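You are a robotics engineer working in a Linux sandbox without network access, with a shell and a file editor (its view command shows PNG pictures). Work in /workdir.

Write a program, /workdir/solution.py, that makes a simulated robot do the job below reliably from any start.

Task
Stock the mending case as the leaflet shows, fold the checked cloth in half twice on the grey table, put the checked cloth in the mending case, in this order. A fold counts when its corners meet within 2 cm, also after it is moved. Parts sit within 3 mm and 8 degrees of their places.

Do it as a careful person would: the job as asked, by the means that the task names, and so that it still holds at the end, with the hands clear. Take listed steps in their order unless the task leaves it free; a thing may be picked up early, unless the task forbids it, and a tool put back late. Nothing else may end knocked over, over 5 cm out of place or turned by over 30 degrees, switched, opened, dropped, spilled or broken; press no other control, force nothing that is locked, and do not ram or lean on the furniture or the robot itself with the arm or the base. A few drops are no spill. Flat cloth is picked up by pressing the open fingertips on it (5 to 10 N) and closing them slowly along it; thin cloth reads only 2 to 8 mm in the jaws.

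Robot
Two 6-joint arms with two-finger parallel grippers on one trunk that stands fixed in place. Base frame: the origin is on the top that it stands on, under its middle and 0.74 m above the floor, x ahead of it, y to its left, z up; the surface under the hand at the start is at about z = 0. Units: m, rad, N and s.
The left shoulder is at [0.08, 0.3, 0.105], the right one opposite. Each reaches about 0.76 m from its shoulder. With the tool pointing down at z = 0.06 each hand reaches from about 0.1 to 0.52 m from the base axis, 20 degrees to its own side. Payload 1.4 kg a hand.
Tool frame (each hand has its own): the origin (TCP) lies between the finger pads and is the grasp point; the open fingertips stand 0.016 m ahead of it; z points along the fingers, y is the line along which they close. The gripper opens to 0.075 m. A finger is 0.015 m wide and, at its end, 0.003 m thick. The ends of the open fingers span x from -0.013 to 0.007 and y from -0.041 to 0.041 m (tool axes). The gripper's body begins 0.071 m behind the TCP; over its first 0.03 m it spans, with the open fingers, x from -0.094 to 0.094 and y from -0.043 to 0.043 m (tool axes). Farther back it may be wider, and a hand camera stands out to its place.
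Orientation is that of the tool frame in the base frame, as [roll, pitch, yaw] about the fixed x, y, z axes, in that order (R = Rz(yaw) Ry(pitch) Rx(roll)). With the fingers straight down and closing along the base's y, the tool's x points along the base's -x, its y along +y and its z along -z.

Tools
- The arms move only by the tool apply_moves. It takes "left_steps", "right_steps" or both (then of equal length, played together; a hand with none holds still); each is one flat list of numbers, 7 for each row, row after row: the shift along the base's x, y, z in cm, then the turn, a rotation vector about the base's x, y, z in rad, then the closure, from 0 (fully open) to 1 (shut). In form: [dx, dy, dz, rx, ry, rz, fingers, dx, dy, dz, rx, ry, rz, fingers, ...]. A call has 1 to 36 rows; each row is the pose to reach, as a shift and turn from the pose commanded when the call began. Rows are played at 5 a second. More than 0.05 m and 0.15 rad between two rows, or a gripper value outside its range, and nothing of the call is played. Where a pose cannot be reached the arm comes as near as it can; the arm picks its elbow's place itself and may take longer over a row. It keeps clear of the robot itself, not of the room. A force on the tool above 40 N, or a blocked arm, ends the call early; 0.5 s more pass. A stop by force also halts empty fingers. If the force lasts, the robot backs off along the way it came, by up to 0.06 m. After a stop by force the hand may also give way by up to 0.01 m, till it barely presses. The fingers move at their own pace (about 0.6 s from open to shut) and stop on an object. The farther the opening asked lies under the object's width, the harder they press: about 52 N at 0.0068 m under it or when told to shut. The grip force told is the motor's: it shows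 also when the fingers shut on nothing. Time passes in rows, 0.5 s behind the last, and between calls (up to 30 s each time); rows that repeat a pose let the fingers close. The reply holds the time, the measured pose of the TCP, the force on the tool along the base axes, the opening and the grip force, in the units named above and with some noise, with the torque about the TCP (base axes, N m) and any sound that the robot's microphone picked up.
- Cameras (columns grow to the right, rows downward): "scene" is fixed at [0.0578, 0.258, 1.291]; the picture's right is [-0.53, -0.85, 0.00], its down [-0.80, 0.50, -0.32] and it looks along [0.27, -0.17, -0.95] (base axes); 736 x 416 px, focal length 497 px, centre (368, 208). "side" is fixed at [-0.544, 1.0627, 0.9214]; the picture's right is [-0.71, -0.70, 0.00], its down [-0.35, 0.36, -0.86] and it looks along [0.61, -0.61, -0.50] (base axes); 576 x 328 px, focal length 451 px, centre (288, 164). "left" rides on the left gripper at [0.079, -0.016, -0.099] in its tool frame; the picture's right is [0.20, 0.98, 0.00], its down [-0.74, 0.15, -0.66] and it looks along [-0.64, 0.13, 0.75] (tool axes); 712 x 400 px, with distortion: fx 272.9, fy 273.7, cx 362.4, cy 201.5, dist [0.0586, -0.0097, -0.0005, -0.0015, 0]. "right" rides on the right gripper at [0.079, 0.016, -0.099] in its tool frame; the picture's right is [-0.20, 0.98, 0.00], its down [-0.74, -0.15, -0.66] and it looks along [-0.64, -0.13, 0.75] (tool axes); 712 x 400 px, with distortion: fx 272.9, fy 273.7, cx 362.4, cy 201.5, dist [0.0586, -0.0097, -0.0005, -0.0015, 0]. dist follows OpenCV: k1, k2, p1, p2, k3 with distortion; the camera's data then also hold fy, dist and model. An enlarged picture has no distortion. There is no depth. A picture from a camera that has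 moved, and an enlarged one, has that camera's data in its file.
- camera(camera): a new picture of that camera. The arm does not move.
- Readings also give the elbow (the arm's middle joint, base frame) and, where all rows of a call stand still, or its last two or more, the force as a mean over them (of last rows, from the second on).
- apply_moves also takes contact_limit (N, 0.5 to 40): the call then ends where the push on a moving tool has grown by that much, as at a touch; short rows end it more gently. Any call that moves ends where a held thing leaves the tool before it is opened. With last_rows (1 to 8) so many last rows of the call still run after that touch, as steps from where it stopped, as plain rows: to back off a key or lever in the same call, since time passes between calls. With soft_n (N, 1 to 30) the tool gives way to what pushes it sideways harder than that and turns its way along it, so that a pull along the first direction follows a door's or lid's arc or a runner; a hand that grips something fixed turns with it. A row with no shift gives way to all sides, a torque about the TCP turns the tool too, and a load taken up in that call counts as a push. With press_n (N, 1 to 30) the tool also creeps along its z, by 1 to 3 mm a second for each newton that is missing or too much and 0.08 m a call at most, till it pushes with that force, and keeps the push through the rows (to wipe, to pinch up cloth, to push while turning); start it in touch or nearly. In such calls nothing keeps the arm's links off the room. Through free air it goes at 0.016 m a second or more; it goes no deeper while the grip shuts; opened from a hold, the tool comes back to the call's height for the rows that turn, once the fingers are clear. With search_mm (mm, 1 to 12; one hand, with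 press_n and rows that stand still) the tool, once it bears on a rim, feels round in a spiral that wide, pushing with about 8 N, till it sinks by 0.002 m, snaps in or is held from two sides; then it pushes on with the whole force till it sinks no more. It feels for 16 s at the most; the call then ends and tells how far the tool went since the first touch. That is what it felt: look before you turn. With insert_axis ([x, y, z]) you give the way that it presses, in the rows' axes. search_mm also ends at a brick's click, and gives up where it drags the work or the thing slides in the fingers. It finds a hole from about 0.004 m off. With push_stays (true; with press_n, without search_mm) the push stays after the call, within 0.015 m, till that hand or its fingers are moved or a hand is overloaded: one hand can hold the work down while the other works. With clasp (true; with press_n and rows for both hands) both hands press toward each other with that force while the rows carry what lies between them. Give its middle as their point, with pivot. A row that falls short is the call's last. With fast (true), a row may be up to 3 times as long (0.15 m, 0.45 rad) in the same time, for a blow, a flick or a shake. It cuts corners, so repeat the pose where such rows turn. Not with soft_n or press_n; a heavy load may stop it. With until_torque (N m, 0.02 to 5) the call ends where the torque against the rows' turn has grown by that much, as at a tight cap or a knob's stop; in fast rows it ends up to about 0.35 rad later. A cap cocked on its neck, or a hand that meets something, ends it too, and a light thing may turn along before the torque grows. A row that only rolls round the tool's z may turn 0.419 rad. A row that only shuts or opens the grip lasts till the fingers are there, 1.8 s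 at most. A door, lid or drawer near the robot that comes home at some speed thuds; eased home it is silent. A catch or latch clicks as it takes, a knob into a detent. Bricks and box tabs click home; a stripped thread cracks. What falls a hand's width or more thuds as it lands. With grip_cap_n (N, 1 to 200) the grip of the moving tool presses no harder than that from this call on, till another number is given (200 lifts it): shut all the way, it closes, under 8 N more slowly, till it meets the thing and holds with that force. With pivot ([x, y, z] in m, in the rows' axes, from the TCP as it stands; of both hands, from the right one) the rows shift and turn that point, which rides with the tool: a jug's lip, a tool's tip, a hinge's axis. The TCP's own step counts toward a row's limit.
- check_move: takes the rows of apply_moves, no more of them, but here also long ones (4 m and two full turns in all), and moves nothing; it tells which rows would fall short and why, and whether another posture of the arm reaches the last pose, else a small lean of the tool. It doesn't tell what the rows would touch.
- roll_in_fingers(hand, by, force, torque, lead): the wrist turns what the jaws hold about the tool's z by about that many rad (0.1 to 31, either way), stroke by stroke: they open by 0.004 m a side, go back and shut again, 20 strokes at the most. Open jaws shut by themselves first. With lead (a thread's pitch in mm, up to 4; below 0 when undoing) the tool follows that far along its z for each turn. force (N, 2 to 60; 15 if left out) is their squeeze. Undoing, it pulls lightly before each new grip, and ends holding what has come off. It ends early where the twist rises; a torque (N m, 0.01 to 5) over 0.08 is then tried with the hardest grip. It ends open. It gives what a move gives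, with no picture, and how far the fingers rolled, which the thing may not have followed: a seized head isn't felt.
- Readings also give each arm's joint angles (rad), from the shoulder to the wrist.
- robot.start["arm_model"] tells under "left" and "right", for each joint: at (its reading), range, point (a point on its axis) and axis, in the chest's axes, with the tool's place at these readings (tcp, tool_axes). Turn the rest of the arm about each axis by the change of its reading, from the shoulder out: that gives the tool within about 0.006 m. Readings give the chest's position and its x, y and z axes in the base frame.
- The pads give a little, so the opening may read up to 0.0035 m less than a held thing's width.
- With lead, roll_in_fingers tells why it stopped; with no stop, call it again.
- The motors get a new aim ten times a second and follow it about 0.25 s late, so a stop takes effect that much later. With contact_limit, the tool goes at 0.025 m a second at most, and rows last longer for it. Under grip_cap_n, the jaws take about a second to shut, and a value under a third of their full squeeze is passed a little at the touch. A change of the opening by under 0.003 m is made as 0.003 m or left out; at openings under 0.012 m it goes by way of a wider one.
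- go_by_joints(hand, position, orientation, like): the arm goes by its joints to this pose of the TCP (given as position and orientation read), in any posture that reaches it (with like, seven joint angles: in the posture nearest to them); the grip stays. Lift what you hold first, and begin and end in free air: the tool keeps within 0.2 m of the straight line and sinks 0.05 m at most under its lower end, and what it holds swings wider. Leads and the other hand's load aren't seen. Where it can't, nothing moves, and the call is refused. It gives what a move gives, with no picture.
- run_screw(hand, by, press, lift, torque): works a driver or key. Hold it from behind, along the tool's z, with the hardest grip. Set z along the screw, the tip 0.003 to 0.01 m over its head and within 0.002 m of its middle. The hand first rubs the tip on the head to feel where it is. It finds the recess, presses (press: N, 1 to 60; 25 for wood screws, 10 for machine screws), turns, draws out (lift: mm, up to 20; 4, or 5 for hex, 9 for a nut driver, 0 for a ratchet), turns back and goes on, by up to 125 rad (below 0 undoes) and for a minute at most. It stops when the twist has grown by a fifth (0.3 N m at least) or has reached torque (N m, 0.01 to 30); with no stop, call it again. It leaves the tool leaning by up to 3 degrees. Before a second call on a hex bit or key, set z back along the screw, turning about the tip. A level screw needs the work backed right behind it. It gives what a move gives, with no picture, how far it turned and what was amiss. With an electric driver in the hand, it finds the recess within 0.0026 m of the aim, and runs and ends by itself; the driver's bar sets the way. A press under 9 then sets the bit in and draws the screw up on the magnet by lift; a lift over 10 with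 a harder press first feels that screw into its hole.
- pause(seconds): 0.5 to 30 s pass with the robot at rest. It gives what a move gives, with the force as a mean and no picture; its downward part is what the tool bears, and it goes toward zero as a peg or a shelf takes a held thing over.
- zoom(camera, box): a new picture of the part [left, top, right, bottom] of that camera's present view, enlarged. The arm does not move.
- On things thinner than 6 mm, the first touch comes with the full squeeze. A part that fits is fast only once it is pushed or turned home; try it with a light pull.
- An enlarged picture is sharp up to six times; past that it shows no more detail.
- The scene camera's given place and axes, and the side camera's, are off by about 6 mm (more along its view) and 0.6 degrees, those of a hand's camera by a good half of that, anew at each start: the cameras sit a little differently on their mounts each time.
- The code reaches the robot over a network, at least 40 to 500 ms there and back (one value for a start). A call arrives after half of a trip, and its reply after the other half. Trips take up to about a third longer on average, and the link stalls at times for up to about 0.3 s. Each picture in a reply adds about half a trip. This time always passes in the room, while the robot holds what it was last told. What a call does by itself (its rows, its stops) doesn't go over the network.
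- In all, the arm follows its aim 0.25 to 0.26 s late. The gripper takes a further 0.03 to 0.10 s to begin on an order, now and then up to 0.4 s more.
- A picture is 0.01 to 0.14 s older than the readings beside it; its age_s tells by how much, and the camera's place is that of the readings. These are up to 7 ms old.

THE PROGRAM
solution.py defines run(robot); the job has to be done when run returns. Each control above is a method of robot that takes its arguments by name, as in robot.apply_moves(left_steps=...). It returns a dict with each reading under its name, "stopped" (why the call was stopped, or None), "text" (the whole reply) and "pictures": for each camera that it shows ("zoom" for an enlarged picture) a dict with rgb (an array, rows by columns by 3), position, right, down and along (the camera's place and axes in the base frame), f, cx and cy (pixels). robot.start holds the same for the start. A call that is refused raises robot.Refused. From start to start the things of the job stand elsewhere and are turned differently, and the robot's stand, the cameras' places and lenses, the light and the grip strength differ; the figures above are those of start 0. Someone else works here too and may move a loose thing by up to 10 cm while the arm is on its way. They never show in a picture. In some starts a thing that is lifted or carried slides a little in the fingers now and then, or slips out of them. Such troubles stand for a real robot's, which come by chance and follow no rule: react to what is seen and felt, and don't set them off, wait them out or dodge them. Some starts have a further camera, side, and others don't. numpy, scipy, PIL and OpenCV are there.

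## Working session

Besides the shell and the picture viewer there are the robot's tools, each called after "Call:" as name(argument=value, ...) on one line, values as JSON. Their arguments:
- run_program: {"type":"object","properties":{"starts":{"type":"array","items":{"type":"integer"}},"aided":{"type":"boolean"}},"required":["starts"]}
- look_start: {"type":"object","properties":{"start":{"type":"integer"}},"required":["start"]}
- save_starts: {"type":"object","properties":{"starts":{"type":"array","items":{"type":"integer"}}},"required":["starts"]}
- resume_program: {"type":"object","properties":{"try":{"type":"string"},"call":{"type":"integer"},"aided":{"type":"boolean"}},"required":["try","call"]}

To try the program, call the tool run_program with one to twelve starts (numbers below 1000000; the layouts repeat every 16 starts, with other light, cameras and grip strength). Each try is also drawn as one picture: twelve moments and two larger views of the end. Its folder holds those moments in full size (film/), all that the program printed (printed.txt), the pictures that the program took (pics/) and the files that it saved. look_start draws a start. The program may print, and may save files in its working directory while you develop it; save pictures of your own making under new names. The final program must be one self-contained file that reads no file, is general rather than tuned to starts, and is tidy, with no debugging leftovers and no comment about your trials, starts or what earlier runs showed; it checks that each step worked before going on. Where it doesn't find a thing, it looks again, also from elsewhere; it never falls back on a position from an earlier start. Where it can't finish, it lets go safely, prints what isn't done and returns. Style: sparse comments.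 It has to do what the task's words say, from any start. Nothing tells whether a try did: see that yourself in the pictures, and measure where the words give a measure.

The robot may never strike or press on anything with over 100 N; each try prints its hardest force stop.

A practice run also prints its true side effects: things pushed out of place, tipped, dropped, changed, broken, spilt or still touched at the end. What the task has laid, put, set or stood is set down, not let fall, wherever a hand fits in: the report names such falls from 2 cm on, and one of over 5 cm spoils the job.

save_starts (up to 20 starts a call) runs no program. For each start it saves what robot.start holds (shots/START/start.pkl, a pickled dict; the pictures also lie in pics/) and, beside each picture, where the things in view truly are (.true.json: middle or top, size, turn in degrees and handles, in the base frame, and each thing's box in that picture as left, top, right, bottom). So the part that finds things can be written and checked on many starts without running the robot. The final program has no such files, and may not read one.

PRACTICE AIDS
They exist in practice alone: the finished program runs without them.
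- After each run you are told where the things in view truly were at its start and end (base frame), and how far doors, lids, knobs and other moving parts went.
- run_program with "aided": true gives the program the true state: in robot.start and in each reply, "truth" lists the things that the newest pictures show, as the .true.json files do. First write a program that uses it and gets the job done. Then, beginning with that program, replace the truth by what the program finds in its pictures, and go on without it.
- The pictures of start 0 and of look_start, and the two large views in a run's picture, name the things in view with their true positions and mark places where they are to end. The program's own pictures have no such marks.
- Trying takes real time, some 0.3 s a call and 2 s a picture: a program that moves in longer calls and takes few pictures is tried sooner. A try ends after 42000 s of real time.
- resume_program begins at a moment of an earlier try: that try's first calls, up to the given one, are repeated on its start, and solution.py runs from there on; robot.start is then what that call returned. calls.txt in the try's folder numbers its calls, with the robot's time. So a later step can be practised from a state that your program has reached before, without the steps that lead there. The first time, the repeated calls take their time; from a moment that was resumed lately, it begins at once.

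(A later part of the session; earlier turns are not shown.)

View /workdir/v/a.png

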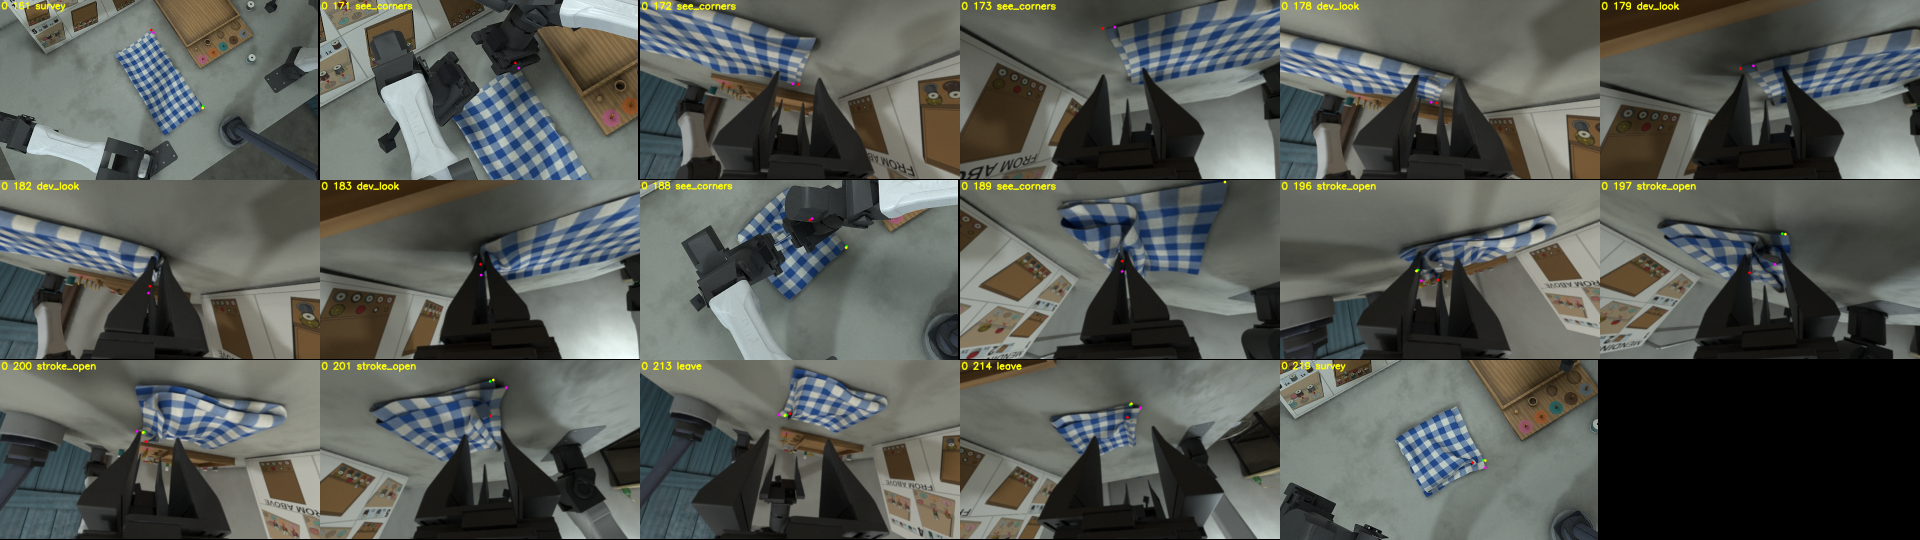

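```bash
cd /workdir && sed -n 1,185p src/2_vision.py; cat devlib.py; cat lg ln
```

```text
# ---------------------------------------------------------------- pictures

TABLE_TINT = np.array([-.015, -.07])
# log(R/G) and log(B/G) in neutral light, their tolerances, and brightness against the table
COLOURS = {
    'wood': (.26, -.43, .13, .2, .3, 2.5),
    'pink disc': (.6, .16, .2, .16, .3, 2.5),
    'orange disc': (.58, -.7, .16, .28, .3, 2.5),
    'teal disc': (-.65, -.06, .35, .14, .2, 2),
    'brown disc': (.38, -.28, .12, .2, .15, .7),
    'grey disc': (-.02, -.02, .12, .12, .25, 1.3),
    'pink': (.58, .16, .36, .18, .15, 1.8),
    'orange': (.6, -.66, .24, .42, .15, 1.8),
    'teal': (-.62, -.02, .45, .15, .1, 1.5),
    'brown': (.24, -.19, .2, .19, .1, .75),
    'grey': (-.05, .01, .08, .09, .2, .85),
    'red': (1.25, -.15, .6, .28, .1, 2),
    'yellow': (.13, -1.25, .09, .75, .3, 2.5),
    'gold': (.26, -1.25, .1, .6, .15, 1.6),
    'green': (-.72, -.53, .4, .28, .1, 1.5),
    'white': (0, -.06, .13, .17, .9, 5),
    'clear': (0, -.05, .15, .15, .55, 5),
}


def blur(image, sigma):
    return cv2.GaussianBlur(image, (0, 0), sigma)


def lookup(image, pixels):
    spots = pixels.reshape(-1, 2).astype(np.float32)
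    padded = np.vstack([spots, np.zeros((1024 - len(spots) % 1024, 2), np.float32)])
    values = cv2.remap(image, padded.reshape(-1, 1024, 2), None, cv2.INTER_LINEAR,
                       borderMode=cv2.BORDER_REPLICATE)
    return values.reshape(len(padded), -1)[:len(spots)].reshape(pixels.shape[:-1] + image.shape[2:])


def tint(rgb):
    return np.log((rgb[..., ::2] + 3) / (rgb[..., 1:2] + 3))


def grey_of(rgb):
    """The colour of the unsaturated surroundings in a picture."""
    pixels = rgb[::4, ::4].reshape(-1, 3).astype(np.float32)
    dull = pixels[(norm(tint(pixels) - TABLE_TINT) < .27) & (pixels.mean(1) > .8 * pixels.mean())]
    return np.median(dull if len(dull) > 200 else pixels, 0)


class View:
    """A picture without distortion, and where it was taken from."""

    def __init__(self, rgb, focal, centre, frame, cast, screens=()):
        self.rgb, self.focal, self.centre = rgb.astype(np.float32), focal, np.array(centre)
        self.frame, self.cast, self.screens = frame, cast, screens
        self.size = np.array(rgb.shape[1::-1])
        self.soft = blur(self.rgb, .8)
        self.level = grey_of(self.rgb).mean()
        self.maps = {}
        hidden = np.zeros(rgb.shape[:2], np.uint8)
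        for corners in screens:
            hull = cv2.convexHull(self.project(corners, np.eye(4)).round().astype(np.int32))
            cv2.fillConvexPoly(hidden, hull, 1)
        self.free = 1 - cv2.dilate(hidden, np.ones((5, 5))).astype(np.float32)
        self.free[:3] = self.free[-3:] = self.free[:, :3] = self.free[:, -3:] = 0

    @property
    def eye(self):
        return place(self.frame)

    def project(self, points, frame=None):
        frame = self.frame if frame is None else frame
        local = (points - place(frame)) @ frame[:3, :3]
        return self.centre - .5 + self.focal * local[..., :2] / np.maximum(local[..., 2:], .005)

    def ground(self, pixels, height):
        slopes = (pixels + .5 - self.centre) / self.focal
        rays = slopes @ self.frame[:3, :2].T + self.frame[:3, 2]
        return self.eye + rays * (height - self.eye[2]) / np.minimum(rays[..., 2:], -1e-3)

    def shows(self, pixels):
        return lookup(self.free, pixels) > .5

    def scale(self, points):
        """Pixels per metre."""
        return self.focal / np.maximum((points - self.eye) @ self.frame[:3, 2], .03)

    def reduced(self, factor):
        if factor > .8:
            return self
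        rgb = cv2.resize(self.rgb, None, fx=factor, fy=factor, interpolation=cv2.INTER_AREA)
        return View(rgb, self.focal * factor, self.centre * factor, self.frame, self.cast, self.screens)

    @cached_property
    def tints(self):
        return np.moveaxis(tint(self.soft) - self.cast, 2, 0).astype(np.float32)

    @cached_property
    def blueness(self):
        red, blue = self.tints
        return np.clip((blue - red - .06) / .1, 0, 1) * (blue > .03) * (self.soft.mean(2) > .15 * self.level)

    def colour(self, name):
        if name not in self.maps:
            red, blue, red_room, blue_room, dark, bright = COLOURS[name]
            light = np.log(self.soft.mean(2) / self.level + .01)
            off = (((self.tints[0] - red) / red_room) ** 2 + ((self.tints[1] - blue) / blue_room) ** 2
                   + ((light - np.clip(light, np.log(dark), np.log(bright))) / .25) ** 2)
            self.maps[name] = (1 / (1 + off ** 3)).astype(np.float32)
        return self.maps[name]

    @cached_property
    def grain(self):
        """Direction of the colour edges as a doubled angle, fading out where they are weak."""
        light = np.log(self.soft + 15)
        dx, dy = (cv2.Sobel(light, -1, *order) / 8 for order in ((1, 0), (0, 1)))
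        sums = blur(np.dstack([(dx * dx - dy * dy).sum(2), 2 * (dx * dy).sum(2), (dx * dx + dy * dy).sum(2)]), .7)
        return sums[..., :2] / (sums[..., 2:] + .03 ** 2)

    def edges(self, points, tangents, reach, steps=None):
        """The edge nearest to each outline point: which were found, where, and their normals.

        steps holds the expected change of colour across each edge, zero where it is unknown.
        """
        pixels = self.project(points)
        along = unit(self.project(points + 1e-4 * tangents) - pixels)
        across = along[:, ::-1] * [-1, 1]
        reach = np.clip(reach * self.scale(points), 2, 24)[:, None]
        offsets = span(reach.max() + 2, .5)
        spots = pixels[:, None] + across[:, None] * offsets[:, None]
        colours = sum(lookup(self.soft, spots + along[:, None] * k) for k in (-1.5, 0, 1.5)) / 3
        slopes, offsets = colours[:, 2:] - colours[:, :-2], offsets[1:-1]
        power = norm(slopes)
        if steps is not None:
            power = np.where(norm(steps)[:, None] > 0, (slopes * unit(steps)[:, None]).sum(2), power)
        before, peak, after = power[:, :-2], power[:, 1:-1], power[:, 2:]
        offsets = offsets[1:-1]
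        merit = (np.minimum(peak, .12 * self.level) * (peak >= before) * (peak >= after)
                 * np.maximum(1 - .75 * (offsets / reach) ** 2, 0))
        best = np.arange(len(points)), merit.argmax(1)
        before, peak, after = before[best], peak[best], after[best]
        offset = offsets[best[1]] + .25 * (before - after) / np.minimum(before - 2 * peak + after, -1e-6)
        found = (merit[best] > .018 * self.level) & self.shows(pixels)
        return found, (pixels + across * offset[:, None])[found], across[found]


def ring(centre, radius, count):
    angles = np.arange(count) * 2 * PI / count
    out = np.c_[np.cos(angles), np.sin(angles), 0 * angles]
    return centre + radius * out, np.cross(Z, out)


def stretch(start, end, count):
    points = np.linspace(start, end, count + 2)[1:-1]
    return points, np.tile(unit(np.subtract(end, start)), (count, 1))


def border(corners, count):
    sides = [stretch(a, b, count) for a, b in zip(corners, np.roll(corners, -1, 0))]
    return np.vstack([side[0] for side in sides]), np.vstack([side[1] for side in sides])


def rectangle(low_x, high_x, half_y, height):
    return np.array([[low_x, -half_y, height], [high_x, -half_y, height],
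                     [high_x, half_y, height], [low_x, half_y, height]])


def planar(states):
    """Frames on the table from rows of x, y and yaw."""
    return pose(flat(states), rot(np.multiply.outer(states[..., 2], Z)))


def alignment(view, points, tangents):
    """How well the picture's edges run along an outline, point by point."""
    pixels = view.project(points)
    along = unit(view.project(points + 1e-4 * tangents) - pixels)
    grain = lookup(view.grain, pixels)
    agreement = (grain[..., 0] * (along[..., 1] ** 2 - along[..., 0] ** 2)
                 - grain[..., 1] * 2 * along[..., 0] * along[..., 1])
    return agreement, view.shows(pixels)


# ---------------------------------------------------------------- the case

import glob,pickle,json,sys,time
from mont import mont
def dev(*a,level=1,**k):
    if level<=VERB: print(*[np.round(x,4) if isinstance(x,(np.ndarray,float,np.floating)) else x for x in a])
VERB=1
for f in sorted(glob.glob('/workdir/src/[0-9]*.py')): exec(compile(open(f).read(),f,'exec'))
np.set_printoptions(precision=4,suppress=True,linewidth=200)
def picframe(p): return pose(p['position'],Rotation.from_matrix(np.array([p['right'],p['down'],p['along']]).T).as_matrix())
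def shot(i,name='scene'):
    p=pickle.load(open(f'/workdir/shots/{i}/start.pkl','rb'))['pictures'][name]; rgb=p['rgb']
    if 'dist' in p:
        K=np.array([[p['f'],0,p['cx']-.5],[0,p['fy'],p['cy']-.5],[0,0,1]]); K2=K.copy(); K2[1,1]=p['f']; rgb=cv2.undistort(rgb,K,p['dist'],None,K2)
    return View(rgb,p['f'],(p['cx'],p['cy']),picframe(p),tint(grey_of(rgb))-TABLE_TINT)
def truth(i):
    T={}
    for j in range(i%16,36,16):
      for f in glob.glob(f'/workdir/shots/{j}/pics/*.true.json'):
        for t in json.load(open(f))['things']: T[(t['name'],tuple(t.get('centre',t.get('top'))))]=t
    return list(T.values())
def bgr(v): return np.ascontiguousarray(v.rgb[...,::-1].astype(np.uint8))
def dots(im,uv,col=(0,255,0),r=0):
    for u,v in uv.reshape(-1,2):
        if 0<=u<im.shape[1]-1 and 0<=v<im.shape[0]-1: cv2.circle(im,(int(round(u)),int(round(v))),r,col,-1)
    return im
def truecase(i):
    tr=[t for t in truth(i) if t['name']=='mending case' and 'top' in t][0]['top']; return pose([tr[0]-.18,tr[1],0])
def trueparts(i):
    T=[t for t in json.load(open(f'/workdir/v/parts.json'))[str(i%16)].items()]
    return {k:np.array(v+[0.]) for k,v in T}
def fingers_in_camera(gap,mount=CAMERA):
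    return [apply(inverse(mount),[[x,s*(gap/2+t),z] for x,z in FINGER for t in (0,finger_thickness(z))]) for s in (1,-1)]
def picview(f,cast=None,gap=.075):
    p=json.load(open(f[:-4]+'.json')); rgb=cv2.imread(f)[...,::-1]
    if 'dist' in p:
        K=np.array([[p['f'],0,p['cx']-.5],[0,p['fy'],p['cy']-.5],[0,0,1]]); K2=K.copy(); K2[1,1]=p['f']; rgb=cv2.undistort(rgb,K,np.array(p['dist']),None,K2)
    return View(rgb,p['f'],(p['cx'],p['cy']),picframe(p),tint(grey_of(rgb))-TABLE_TINT if cast is None else cast,fingers_in_camera(gap) if gap is not None else ())

def runviews(run):
    """views of a run: list of dicts with .view loaded lazily"""
    d=glob.glob(f'/workdir/runs/{run}')[0]; out=[]
    with open(d+'/views.pkl','rb') as f:
        while True:
            try: out.append(pickle.load(f))
            except EOFError: break
    fs=sorted(glob.glob(d+'/pics/*_zoom.png'),key=lambda f:int(f.split('/')[-1].split('_')[0]))
    if len(fs)!=len(out): print('pictures',len(fs),'views',len(out))
    for m,f in zip(out[::-1],fs[::-1]): m['file']=f
    return out
def load(m): return View(cv2.imread(m['file'])[...,::-1],m['focal'],m['centre'],m['frame'],m['cast'],m['screens'])
def state(f):
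    import io
    class U(pickle.Unpickler):
        def persistent_load(self, name): return globals()[name]
    return U(open('/workdir/runs/'+f,'rb')).load()
#!/bin/bash
# lg RUN [pattern] : level-1 log lines
grep -v "^[0-9]* [0-9]*s     " /workdir/runs/$1/log.txt | tr -s ' ' | sed 's/\[ /[/g' | grep -E "${2:-.}" | cut -c1-${W:-200}
#!/bin/bash
# ln N [regex]: logs of the last N runs
for r in $(ls /workdir/runs | tail -$1); do echo == $r; /workdir/lg $r "${2:-.}" | cut -d' ' -f3- | sed 's/^cloth //'; done
```

```bash
cd /workdir && cat > t.py <<'E'
from devlib import *
V=runviews('014_start3')
for m in V:
    if m['who'][-1]=='check_seat':
        for t in m['truth'][:3]: print(t)
        break
E
python3 t.py; for s in 0 1 2 3 5 6 9 12 14 8 10 13; do [ -d runs/014_start$s ] && echo "== $s $(./lg 014_start$s 'PECKS' | awk '{printf "%s ",$NF}')" && W=170 ./lg 014_start$s "TROUBLE|CRASH|LOST|ASIDE|NO CASE|stopped"; done; ls *.py | tr '\n' ' '
```

```text
pictures 0 views 194
{'name': 'cotton spool', 'centre': [0.429, -0.584, 0.017], 'size': [0.025, 0.025, 0.034], 'yaw': 102.0, 'tilt': 0, 'foot_top_z': [0.0, 0.034]}
{'name': 'cotton spool', 'centre': [0.557, -0.492, 0.017], 'size': [0.025, 0.025, 0.034], 'yaw': -61.0, 'tilt': 0, 'foot_top_z': [0.0, 0.034]}
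{'name': 'cotton spool', 'centre': [0.473, -0.566, 0.017], 'size': [0.025, 0.025, 0.034], 'yaw': -85.0, 'tilt': 0, 'foot_top_z': [0.0, 0.034]}
== 0 1 2 1 1 1 7 1 6 1 
== 1 1 1 1 1 1 1 1 1 2 
== 2 2 1 2 4 1 1 1 1 1 
176 229s LOST thimble[253.4 -598.9 -7. ][0. 0. 1.]0.75
176 229s TROUBLE thimble it is no longer where it was
== 3 1 1 1 1 1 1 1 1 1 
118 178s TROUBLE pin pot it is not seen in the fingers
120 180s ASIDE [0.174 -0.5846 0. ]
250 362s TROUBLE needle tube the right arm is too short
252 365s ASIDE [0.2249 -0.5664 0. ]
404 580s LOST grey[318.7 -707.9 0. ][0. 0. 1.]0.76
404 580s TROUBLE grey it is no longer where it was
== 5 1 1 12 1 1 1 2 1 2 
== 6 2 2 
180 242s LOST tape measure[542.5 -319.2 -1.5][0. 0. 1.]0.91
180 242s TROUBLE tape measure it is no longer where it was
252 330s TROUBLE thimble the right arm fell short
271 356s TROUBLE thimble the right arm cannot get there
273 357s ASIDE [0.3125 -0.4039 0. ]
295 391s TROUBLE thimble the right arm cannot get there
297 393s ASIDE [0.3125 -0.4039 0. ]
315 418s TROUBLE thimble the right arm cannot get there
317 420s ASIDE [0.3125 -0.4039 0. ]
337 448s TROUBLE thimble the right arm cannot get there
339 450s ASIDE [0.3125 -0.4039 0. ]
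359 478s TROUBLE thimble the right arm cannot get there
361 480s ASIDE [0.3125 -0.4039 0. ]
381 507s TROUBLE thimble the right arm cannot get there
381 507s CRASH Traceback (most recent call last):
== 9 2 1 1 1 2 3 1 1 1 
189 327s TROUBLE pin pot it does not go in
191 330s ASIDE [0.2175 -0.5483 0. ]
240 406s LOST tape measure[293. -522.4 0. ][0. 0. 1.]0.93
240 406s TROUBLE tape measure it is no longer where it was
== 12 2 1 1 3 4 1 1 2 1 
== 14 1 1 1 5 2 5 2 1 1 
== 13 3 1 
180 255s LOST thimble[592. -352. 0.][0. 0. 1.]0.77
180 255s TROUBLE thimble it is no longer where it was
187 264s TROUBLE thimble it cannot be reached
187 264s TROUBLE thimble it cannot be reached
187 264s TROUBLE thimble it cannot be reached
187 264s TROUBLE thimble it cannot be reached
187 264s TROUBLE thimble it cannot be reached
187 264s TROUBLE thimble it cannot be reached
187 264s CRASH Traceback (most recent call last):
build.py bx.py cl.py devlib.py dims.py e.py ed.py el.py lp.py mkvar.py mock.py mont.py ov.py p2.py pm.py rb.py sm.py solution.py sv.py t.py t1.py t10.py t11.py t12.py t13.py t14.py t15.py t16.py t17.py t18.py t19.py t2.py t20.py t21.py t22.py t23.py t24.py t25.py t26.py t27.py t28.py t29.py t3.py t30.py t31.py t32.py t33.py t34.py t4.py t40.py t41.py t42.py t43.py t44.py t45.py t46.py t5.py t6.py t7.py t8.py t9.py tt.py wv.py wz.py 
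```

```bash
cd /workdir && sed -n 98,199p src/1_geometry.py; df -h /workdir | tail -1; ls runs/014_start13 runs/014_start13/pics | head -30; ls runs/105_start93/pics | wc -l; du -sh runs
```

```text
# -------------------------------------------------------------- kinematics

ROOTS = {'left': pose([.06, .3, .105]), 'right': pose([.06, -.3, .105])}
DOWN = np.diag([-1., 1., -1.])
WRIST = np.array([-.044, 0, -.1663])
CAMERA = pose([.078, .017, -.0997], rot([-.5154, -.632, 1.6906]))
TIP = .016
OPEN = .075
LOWER = np.array([-2.583, -1.536, -1.536, -3.107, -1.536, -2.059])
UPPER = np.array([2.583, 2.059, 1.483, -.035, 1.536, 2.059])


def hand_down(yaw, lean=0.):
    """Fingers down, camera looking along yaw; a positive lean points them ahead."""
    return rot(np.multiply.outer(yaw, Z)) @ rot(-np.multiply.outer(lean, Y)) @ DOWN


def tip(tools):
    return place(tools) + TIP * tools[..., :3, 2]


def at_tip(points, matrices):
    return backed(pose(points, matrices), TIP)


def swung(tool, turns):
    """The tool turned about its fingertips."""
    return at_tip(tip(tool), rot(turns) @ tool[:3, :3])


def links(root, joints):
    """Frames of upper arm, forearm, wrist and tool for rows of joint angles."""
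    def turn(i, axis):
        return rot(np.multiply.outer(joints[..., i], axis))
    upper = root @ pose(0 * Z, turn(0, Z)) @ pose([.02, 0, 0], turn(1, Y))
    fore = upper @ pose([0, 0, .264], turn(2, Y))
    wrist = fore @ pose([.245, 0, .06], turn(3, Y))
    tool = wrist @ pose([0, 0, -.074], turn(4, -X) @ turn(5, -Z) @ DOWN) @ pose(-WRIST)
    return upper, fore, wrist, tool


def forward(root, joints):
    return links(root, joints)[3]


def backward(root, tool):
    """Joint angles for tool poses; NaN where the arm is too short."""
    tool = inverse(root) @ tool
    wrist = place(tool) + tool[..., :3, :3] @ WRIST
    swing = heading(wrist)
    rest = rot(-np.multiply.outer(swing, Z)) @ tool[..., :3, :3] @ DOWN
    pitch = np.arctan2(rest[..., 0, 2], rest[..., 2, 2])
    bend = np.arcsin(np.clip(rest[..., 1, 2], -1, 1))
    roll = -np.arctan2(rest[..., 1, 0], rest[..., 1, 1])
    out = norm(flat(wrist)) - .02 + .074 * np.sin(pitch)
    up = wrist[..., 2] + .074 * np.cos(pitch)
    fore = np.hypot(.245, .06)
    cosine = (out ** 2 + up ** 2 - .264 ** 2 - fore ** 2) / (2 * .264 * fore)
    fold = np.where(abs(cosine) < 1, np.arccos(np.clip(cosine, -1, 1)), np.nan)
    shoulder = np.arctan2(out, up) - np.arctan2(fore * np.sin(fold), .264 + fore * np.cos(fold))
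    elbow = fold - np.arctan2(.245, .06)
    return np.stack([swing, shoulder, elbow, pitch - shoulder - elbow, bend, roll], -1)


def sag(joints):
    """How far the joints give under the arm's weight, unseen by the motors."""
    upper, fore, hand = np.cumsum(joints[..., 1:4], -1).T
    wrist = -1.42 * np.sin(hand)
    elbow = wrist + 1.28 * np.sin(fore) + 4.38 * np.cos(fore)
    return np.array([elbow + 7.44 * np.sin(upper), elbow, wrist]).T * [.0008, .0008, .009] @ np.eye(6)[1:4]


def in_range(joints, margin=.015):
    bent = joints[..., 2] > -1.15 + 2 * margin
    return ((joints > LOWER + margin) & (joints < UPPER - margin)).all(-1) & bent


def finger_thickness(z):
    return np.interp(z, [-.055, -.014, TIP], [.028, .007, .003])


FINGER = np.array([[.007, -.066], [.007, TIP], [-.005, TIP], [-.049, -.027], [-.097, -.049],
                   [-.097, -.066]])


def finger_balls(gap):
    """Balls (x, y, z, radius) along the rims of both fingers, in the tool frame."""
    rim = np.vstack([np.linspace(a, b, int(norm(b - a) / .007) + 1, endpoint=False)
                     for a, b in zip(FINGER[:-1], FINGER[1:])])
    inset = np.c_[np.clip(rim[:, 0], -.094, .0055), np.minimum(rim[:, 1], TIP - .0015)]
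    return np.array([[x, side * (gap / 2 + y), z, .0015] for x, z in inset for side in (1, -1)
                     for y in (.0015, finger_thickness(z) - .0015)])


HAND_BALLS = np.vstack([
    grid(np.linspace(-.083, -.005, 4), np.linspace(-.038, .038, 4), [-.079], [.015]),
    grid([-.044], [0], [-.11, -.14, -.166], [.036]),
    grid(np.linspace(0, .065, 6), [.013], [-.112], [.008]),
    [[.091, .019, -.111, .019]]])
LINK_BALLS = (grid([0], [0], np.linspace(0, .264, 9), [.042]),
              np.linspace([0, 0, .03, .05], [.245, 0, .06, .04], 7),
              np.array([[.045, 0, -.074, .042], [.07, 0, -.074, .032], [.035, 0, -.03, .035]]))
/dev/vda        252G  4.5G   77G   6% /
runs/014_start13:
calls.txt
film.png
log.txt
printed.txt
solution.py
state_pin.pkl
state_tape.pkl
state_thim.pkl
views.pkl
172
2.7G	runsls: cannot access 'runs/014_start13/pics': No such file or directory
```

```bash
cd /workdir && cat > t.py <<'E'
from devlib import *
import devlib; devlib.VERB=0
st=state('014_start13/state_thim.pkl'); st.room.parts[:]=[]; arm=st.arm
print(place(st.room.table), place(arm.other.tool))
for name in ('thimble','tape measure'):
  print(name); xs=np.arange(-.06,.69,.04); print('      ',' '.join(f'{x*100:4.0f}' for x in xs))
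  for y in np.arange(-.12,-.67,-.06):
    row=[]
    for x in xs:
        p=Part(name,np.array([x,y,0]))
        if min(st.room.distance(p.foot[None]+.003*Z)[0],body_distance(p.foot[None])[0])<.02: row.append('    '); continue
        t,l,c=st.holds(p,np.arange(-.5,1.01,.05),.016,p)
        row.append(f'{l[0]:4.2f}'[-4:] if len(l) else '  --')
    print(f'{y:6.2f}',' '.join(row))
E
python3 t.py; python3 - <<'E'
import json,numpy as np
P=json.load(open('/workdir/v/parts.json'))
for k,v in P.items():
    r={n:np.hypot(p[0]-.06,p[1]+.3) for n,p in v.items()}
    print(k,[(n,v[n],round(x,2)) for n,x in r.items() if x>.53 or x<.17])
E
```

```text
[ 0.297 -0.088  0.   ] [0.1356 0.4365 0.28  ]
thimble
         -6   -2    2    6   10   14   18   22   26   30   34   38   42   46   50   54   58   62   66
 -0.12 0.10 0.10 0.10 0.10 0.10 0.10 0.10 0.10 0.10 0.10 0.10 0.10 0.10 0.10 0.15                    
 -0.18 0.10 0.10 0.05      0.00 0.10                                              0.55               
 -0.24 0.10 0.15                0.05                                              0.15 0.35 0.45   --
 -0.30 0.25 0.50                0.35                                              0.15 0.30 0.45   --
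 -0.36 0.05 0.35                0.25                                              0.15 0.30 0.45   --
 -0.42 0.10 0.10 0.00      0.00 0.10                                              0.20 0.35 0.50 0.90
 -0.48 0.10 0.10 0.10 0.10 0.10 0.10 0.10 0.10 0.10 0.10 0.10 0.10 0.10 0.10 0.15 0.25 0.40 0.55 0.85
 -0.54 0.10 0.10 0.10 0.10 0.10 0.10 0.10 0.10 0.10 0.10 0.10 0.10 0.10 0.10 0.20 0.35 0.50 0.65 0.85
 -0.60 0.15 0.15 0.20 0.20 0.20 0.15 0.15 0.10 0.10 0.10 0.10 0.10 0.10 0.20 0.35 0.45 0.60 0.70 0.85
 -0.66 0.55 0.55 0.55 0.50 0.50 0.55 0.55 0.55 0.10 0.05 0.05 0.55 0.55 0.70 0.70 0.65 0.70 0.85   --
tape measure
         -6   -2    2    6   10   14   18   22   26   30   34   38   42   46   50   54   58   62   66
 -0.12 0.10 0.10 0.10 0.10 0.10 0.10 0.10 0.10 0.10 0.10 0.10 0.10 0.10 0.10 0.15                    
 -0.18 0.10 0.10 0.00      0.05 0.10                                              0.50               
 -0.24 0.10 0.50                0.10                                              0.15 0.30 0.45   --
 -0.30 0.30   --                  --                                              0.15 0.30 0.45   --
 -0.36 0.05   --                0.50                                              0.15 0.30 0.45   --
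 -0.42 0.10 0.10 0.05      0.00 0.10                                              0.20 0.35 0.50 0.90
 -0.48 0.10 0.10 0.10 0.10 0.10 0.10 0.10 0.10 0.10 0.10 0.10 0.10 0.10 0.10 0.15 0.25 0.40 0.55 0.80
 -0.54 0.10 0.10 0.10 0.10 0.10 0.10 0.10 0.10 0.10 0.10 0.10 0.10 0.10 0.10 0.20 0.35 0.50 0.60 0.80
 -0.60 0.10 0.15 0.15 0.20 0.15 0.15 0.15 0.10 0.10 0.10 0.10 0.10 0.10 0.20 0.35 0.45 0.60 0.70 0.85
 -0.66 0.55 0.50 0.50 0.50 0.50 0.50 0.50 0.10 0.10 0.05 0.05 0.20 0.50 0.55 0.60 0.65 0.75 0.85   --
0 [('pink', [0.608, -0.289], np.float64(0.55)), ('teal', [0.171, -0.197], np.float64(0.15)), ('grey', [0.617, -0.213], np.float64(0.56))]
1 [('brown', [0.022, -0.419], np.float64(0.12)), ('tape measure', [0.617, -0.387], np.float64(0.56))]
2 [('brown', [-0.015, -0.398], np.float64(0.12))]
3 [('orange', [0.557, -0.492], np.float64(0.53)), ('brown', [-0.007, -0.446], np.float64(0.16)), ('pin pot', [0.603, -0.441], np.float64(0.56)), ('needle tube', [0.584, -0.56], np.float64(0.58))]
4 [('needle tube', [0.007, -0.447], np.float64(0.16))]
5 [('grey', [0.153, -0.262], np.float64(0.1))]
6 [('orange', [0.199, -0.219], np.float64(0.16)), ('brown', [0.137, -0.377], np.float64(0.11)), ('thimble', [0.129, -0.243], np.float64(0.09))]
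7 [('grey', [0.414, -0.747], np.float64(0.57)), ('pin pot', [0.501, -0.676], np.float64(0.58))]
8 [('brown', [0.599, -0.375], np.float64(0.54)), ('tape measure', [0.031, -0.447], np.float64(0.15))]
9 [('teal', [0.454, -0.67], np.float64(0.54)), ('pin pot', [0.661, -0.443], np.float64(0.62))]
10 [('pink', [0.123, -0.439], np.float64(0.15)), ('brown', [0.623, -0.323], np.float64(0.56)), ('tape measure', [0.554, -0.508], np.float64(0.54))]
11 [('pink', [0.531, -0.618], np.float64(0.57)), ('orange', [0.054, -0.442], np.float64(0.14))]
12 [('teal', [0.131, -0.433], np.float64(0.15)), ('needle tube', [0.636, -0.378], np.float64(0.58)), ('tape measure', [0.141, -0.214], np.float64(0.12))]
13 []
14 [('orange', [0.592, -0.308], np.float64(0.53)), ('brown', [0.146, -0.342], np.float64(0.1))]
15 [('grey', [0.581, -0.475], np.float64(0.55)), ('pin pot', [0.191, -0.281], np.float64(0.13))]
```

```bash
cd /workdir && cat > t.py <<'E'
from devlib import *
for f in sorted(glob.glob('rigs/*.pkl'))+sorted(glob.glob('runs/014*/state_pin.pkl')):
    n=int(f[5:-4]) if f[:4]=='rigs' else int(f.split('start')[1].split('/')[0])
    r=state('../'+f).room; T=truth(n); t=[x for x in T if x['name']=='grey table'][0]['top']; l=[x for x in T if 'leaflet' in x['name']][0]
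    print(n,((place(r.table)-t)*1000).round(),round(heading(r.table[:3,0]),3),'case',((place(r.case)-place(truecase(n)))*1000).round(),round(heading(r.case[:3,0]),3),'leaf',None if r.leaflet is None else ((apply(r.leaflet,[.06,0,.143])-l['centre'])*1000).round())
E
python3 t.py
```

```text
0 [4. 3. 0.] 0.0 case [3. 2. 0.] -0.001 leaf [-5.  0.  0.]
109 [-1.  2.  0.] 0.0 case [-1.  0.  0.] -0.002 leaf [-8. -2.  0.]
125 [9. 5. 0.] 0.005 case [ 5. 12.  0.] 0.011 leaf [-6. 17.  0.]
13 [  5. -10.   0.] 0.015 case [  7. -10.   0.] 0.004 leaf [ -1. -14.   0.]
141 [-10. -14.   0.] 0.015 case [ -7. -14.   0.] 0.004 leaf [-15. -18.   0.]
157 [-20.   1.   0.] 0.01 case [-17.   2.   0.] -0.004 leaf [-22.  -5.   0.]
173 [ 3.  2. -0.] -0.01 case [ 1.  2. -0.] -0.01 leaf [-4. -3.  0.]
189 [ 2. -5.  0.] 0.005 case [ 3. -6.  0.] -0.001 leaf [ -4. -11.   0.]
2 [ 9. 22.  0.] 0.015 case [11. 22.  0.] 0.014 leaf [-3. 29.  0.]
29 [2. 8. 0.] 0.005 case [ 1. 10.  0.] -0.004 leaf [-7. 12.  0.]
45 [-11.  -7.   0.] 0.0 case [-9. -6.  0.] -0.008 leaf [-13. -16.   0.]
6 [-7.  5. -0.] -0.015 case [-9.  2.  0.] -0.011 leaf [ -5. -10.   0.]
61 [-2.  5.  0.] 0.01 case [-3.  4.  0.] 0.01 leaf [-15.   9.   0.]
77 [5. 5. 0.] 0.005 case [5. 4. 0.] 0.0 leaf [-4.  3.  0.]
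9 [-10.   5.   0.] 0.005 case [-7.  6.  0.] 0.0 leaf [-15.   9.   0.]
93 [-1. 13.  0.] 0.015 case [ 1. 12.  0.] 0.005 leaf [-8. 12.  0.]
0 [-8. -5.  0.] 0.0 case [3. 2. 0.] -0.001 leaf [-5.  0.  0.]
1 [-8.  0.  0.] 0.005 case [ 3.  6. -0.] 0.004 leaf [-5. 11.  0.]
12 [-15.  -7.   0.] 0.005 case [-5.  2.  0.] 0.002 leaf [-15.   2.   0.]
13 [ -1. -18.   0.] 0.0 case [  7. -10.   0.] 0.004 leaf [ -1. -14.   0.]
14 [-13. -10.  -0.] -0.005 case [-5.  0.  0.] -0.004 leaf [-13.  -4.   0.]
2 [1. 9. 0.] 0.015 case [11. 22.  0.] 0.014 leaf [-3. 29.  0.]
3 [-3. -9.  0.] 0.005 case [7. 2. 0.] 0.011 leaf [-7.  6.  0.]
5 [ 0. -8. -0.] -0.005 case [11.  4.  0.] 0.003 leaf [3. 4. 0.]
6 [-21.   8.  -0.] -0.005 case [-11.   2.   0.] -0.011 leaf [ -9. -10.   0.]
9 [-13.   2.  -0.] -0.015 case [-7.  6.  0.] 0.0 leaf [-15.   9.   0.]
```

```bash
cd /workdir && ls && wc -l src/*
```

```text
build.py
bx.py
cg
cg2
cl.py
cs
devlib.py
dims.py
e.py
ed.py
el.py
lc
lf
lg
ln
lp.py
ls2
mkvar.py
mock.py
mont.py
old
ov.py
p2.py
pics
pm.py
rb.py
rigs
runs
shots
sm.py
solution.py
src
start0
sv.py
t.py
t1.py
t10.py
t11.py
t12.py
t13.py
t14.py
t15.py
t16.py
t17.py
t18.py
t19.py
t2.py
t20.py
t21.py
t22.py
t23.py
t24.py
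t25.py
t26.py
t27.py
t28.py
t29.py
t3.py
t30.py
t31.py
t32.py
t33.py
t34.py
t4.py
t40.py
t41.py
t42.py
t43.py
t44.py
t45.py
t46.py
t5.py
t6.py
t7.py
t8.py
t9.py
tt.py
v
wv.py
wz.py
x
   199 src/1_geometry.py
   295 src/2_vision.py
   135 src/3_room.py
   195 src/4_parts.py
   449 src/5_robot.py
   327 src/6_stock.py
   550 src/7_cloth.py
    22 src/8_run.py
    85 src/dev_hooks.py
  2257 total
```

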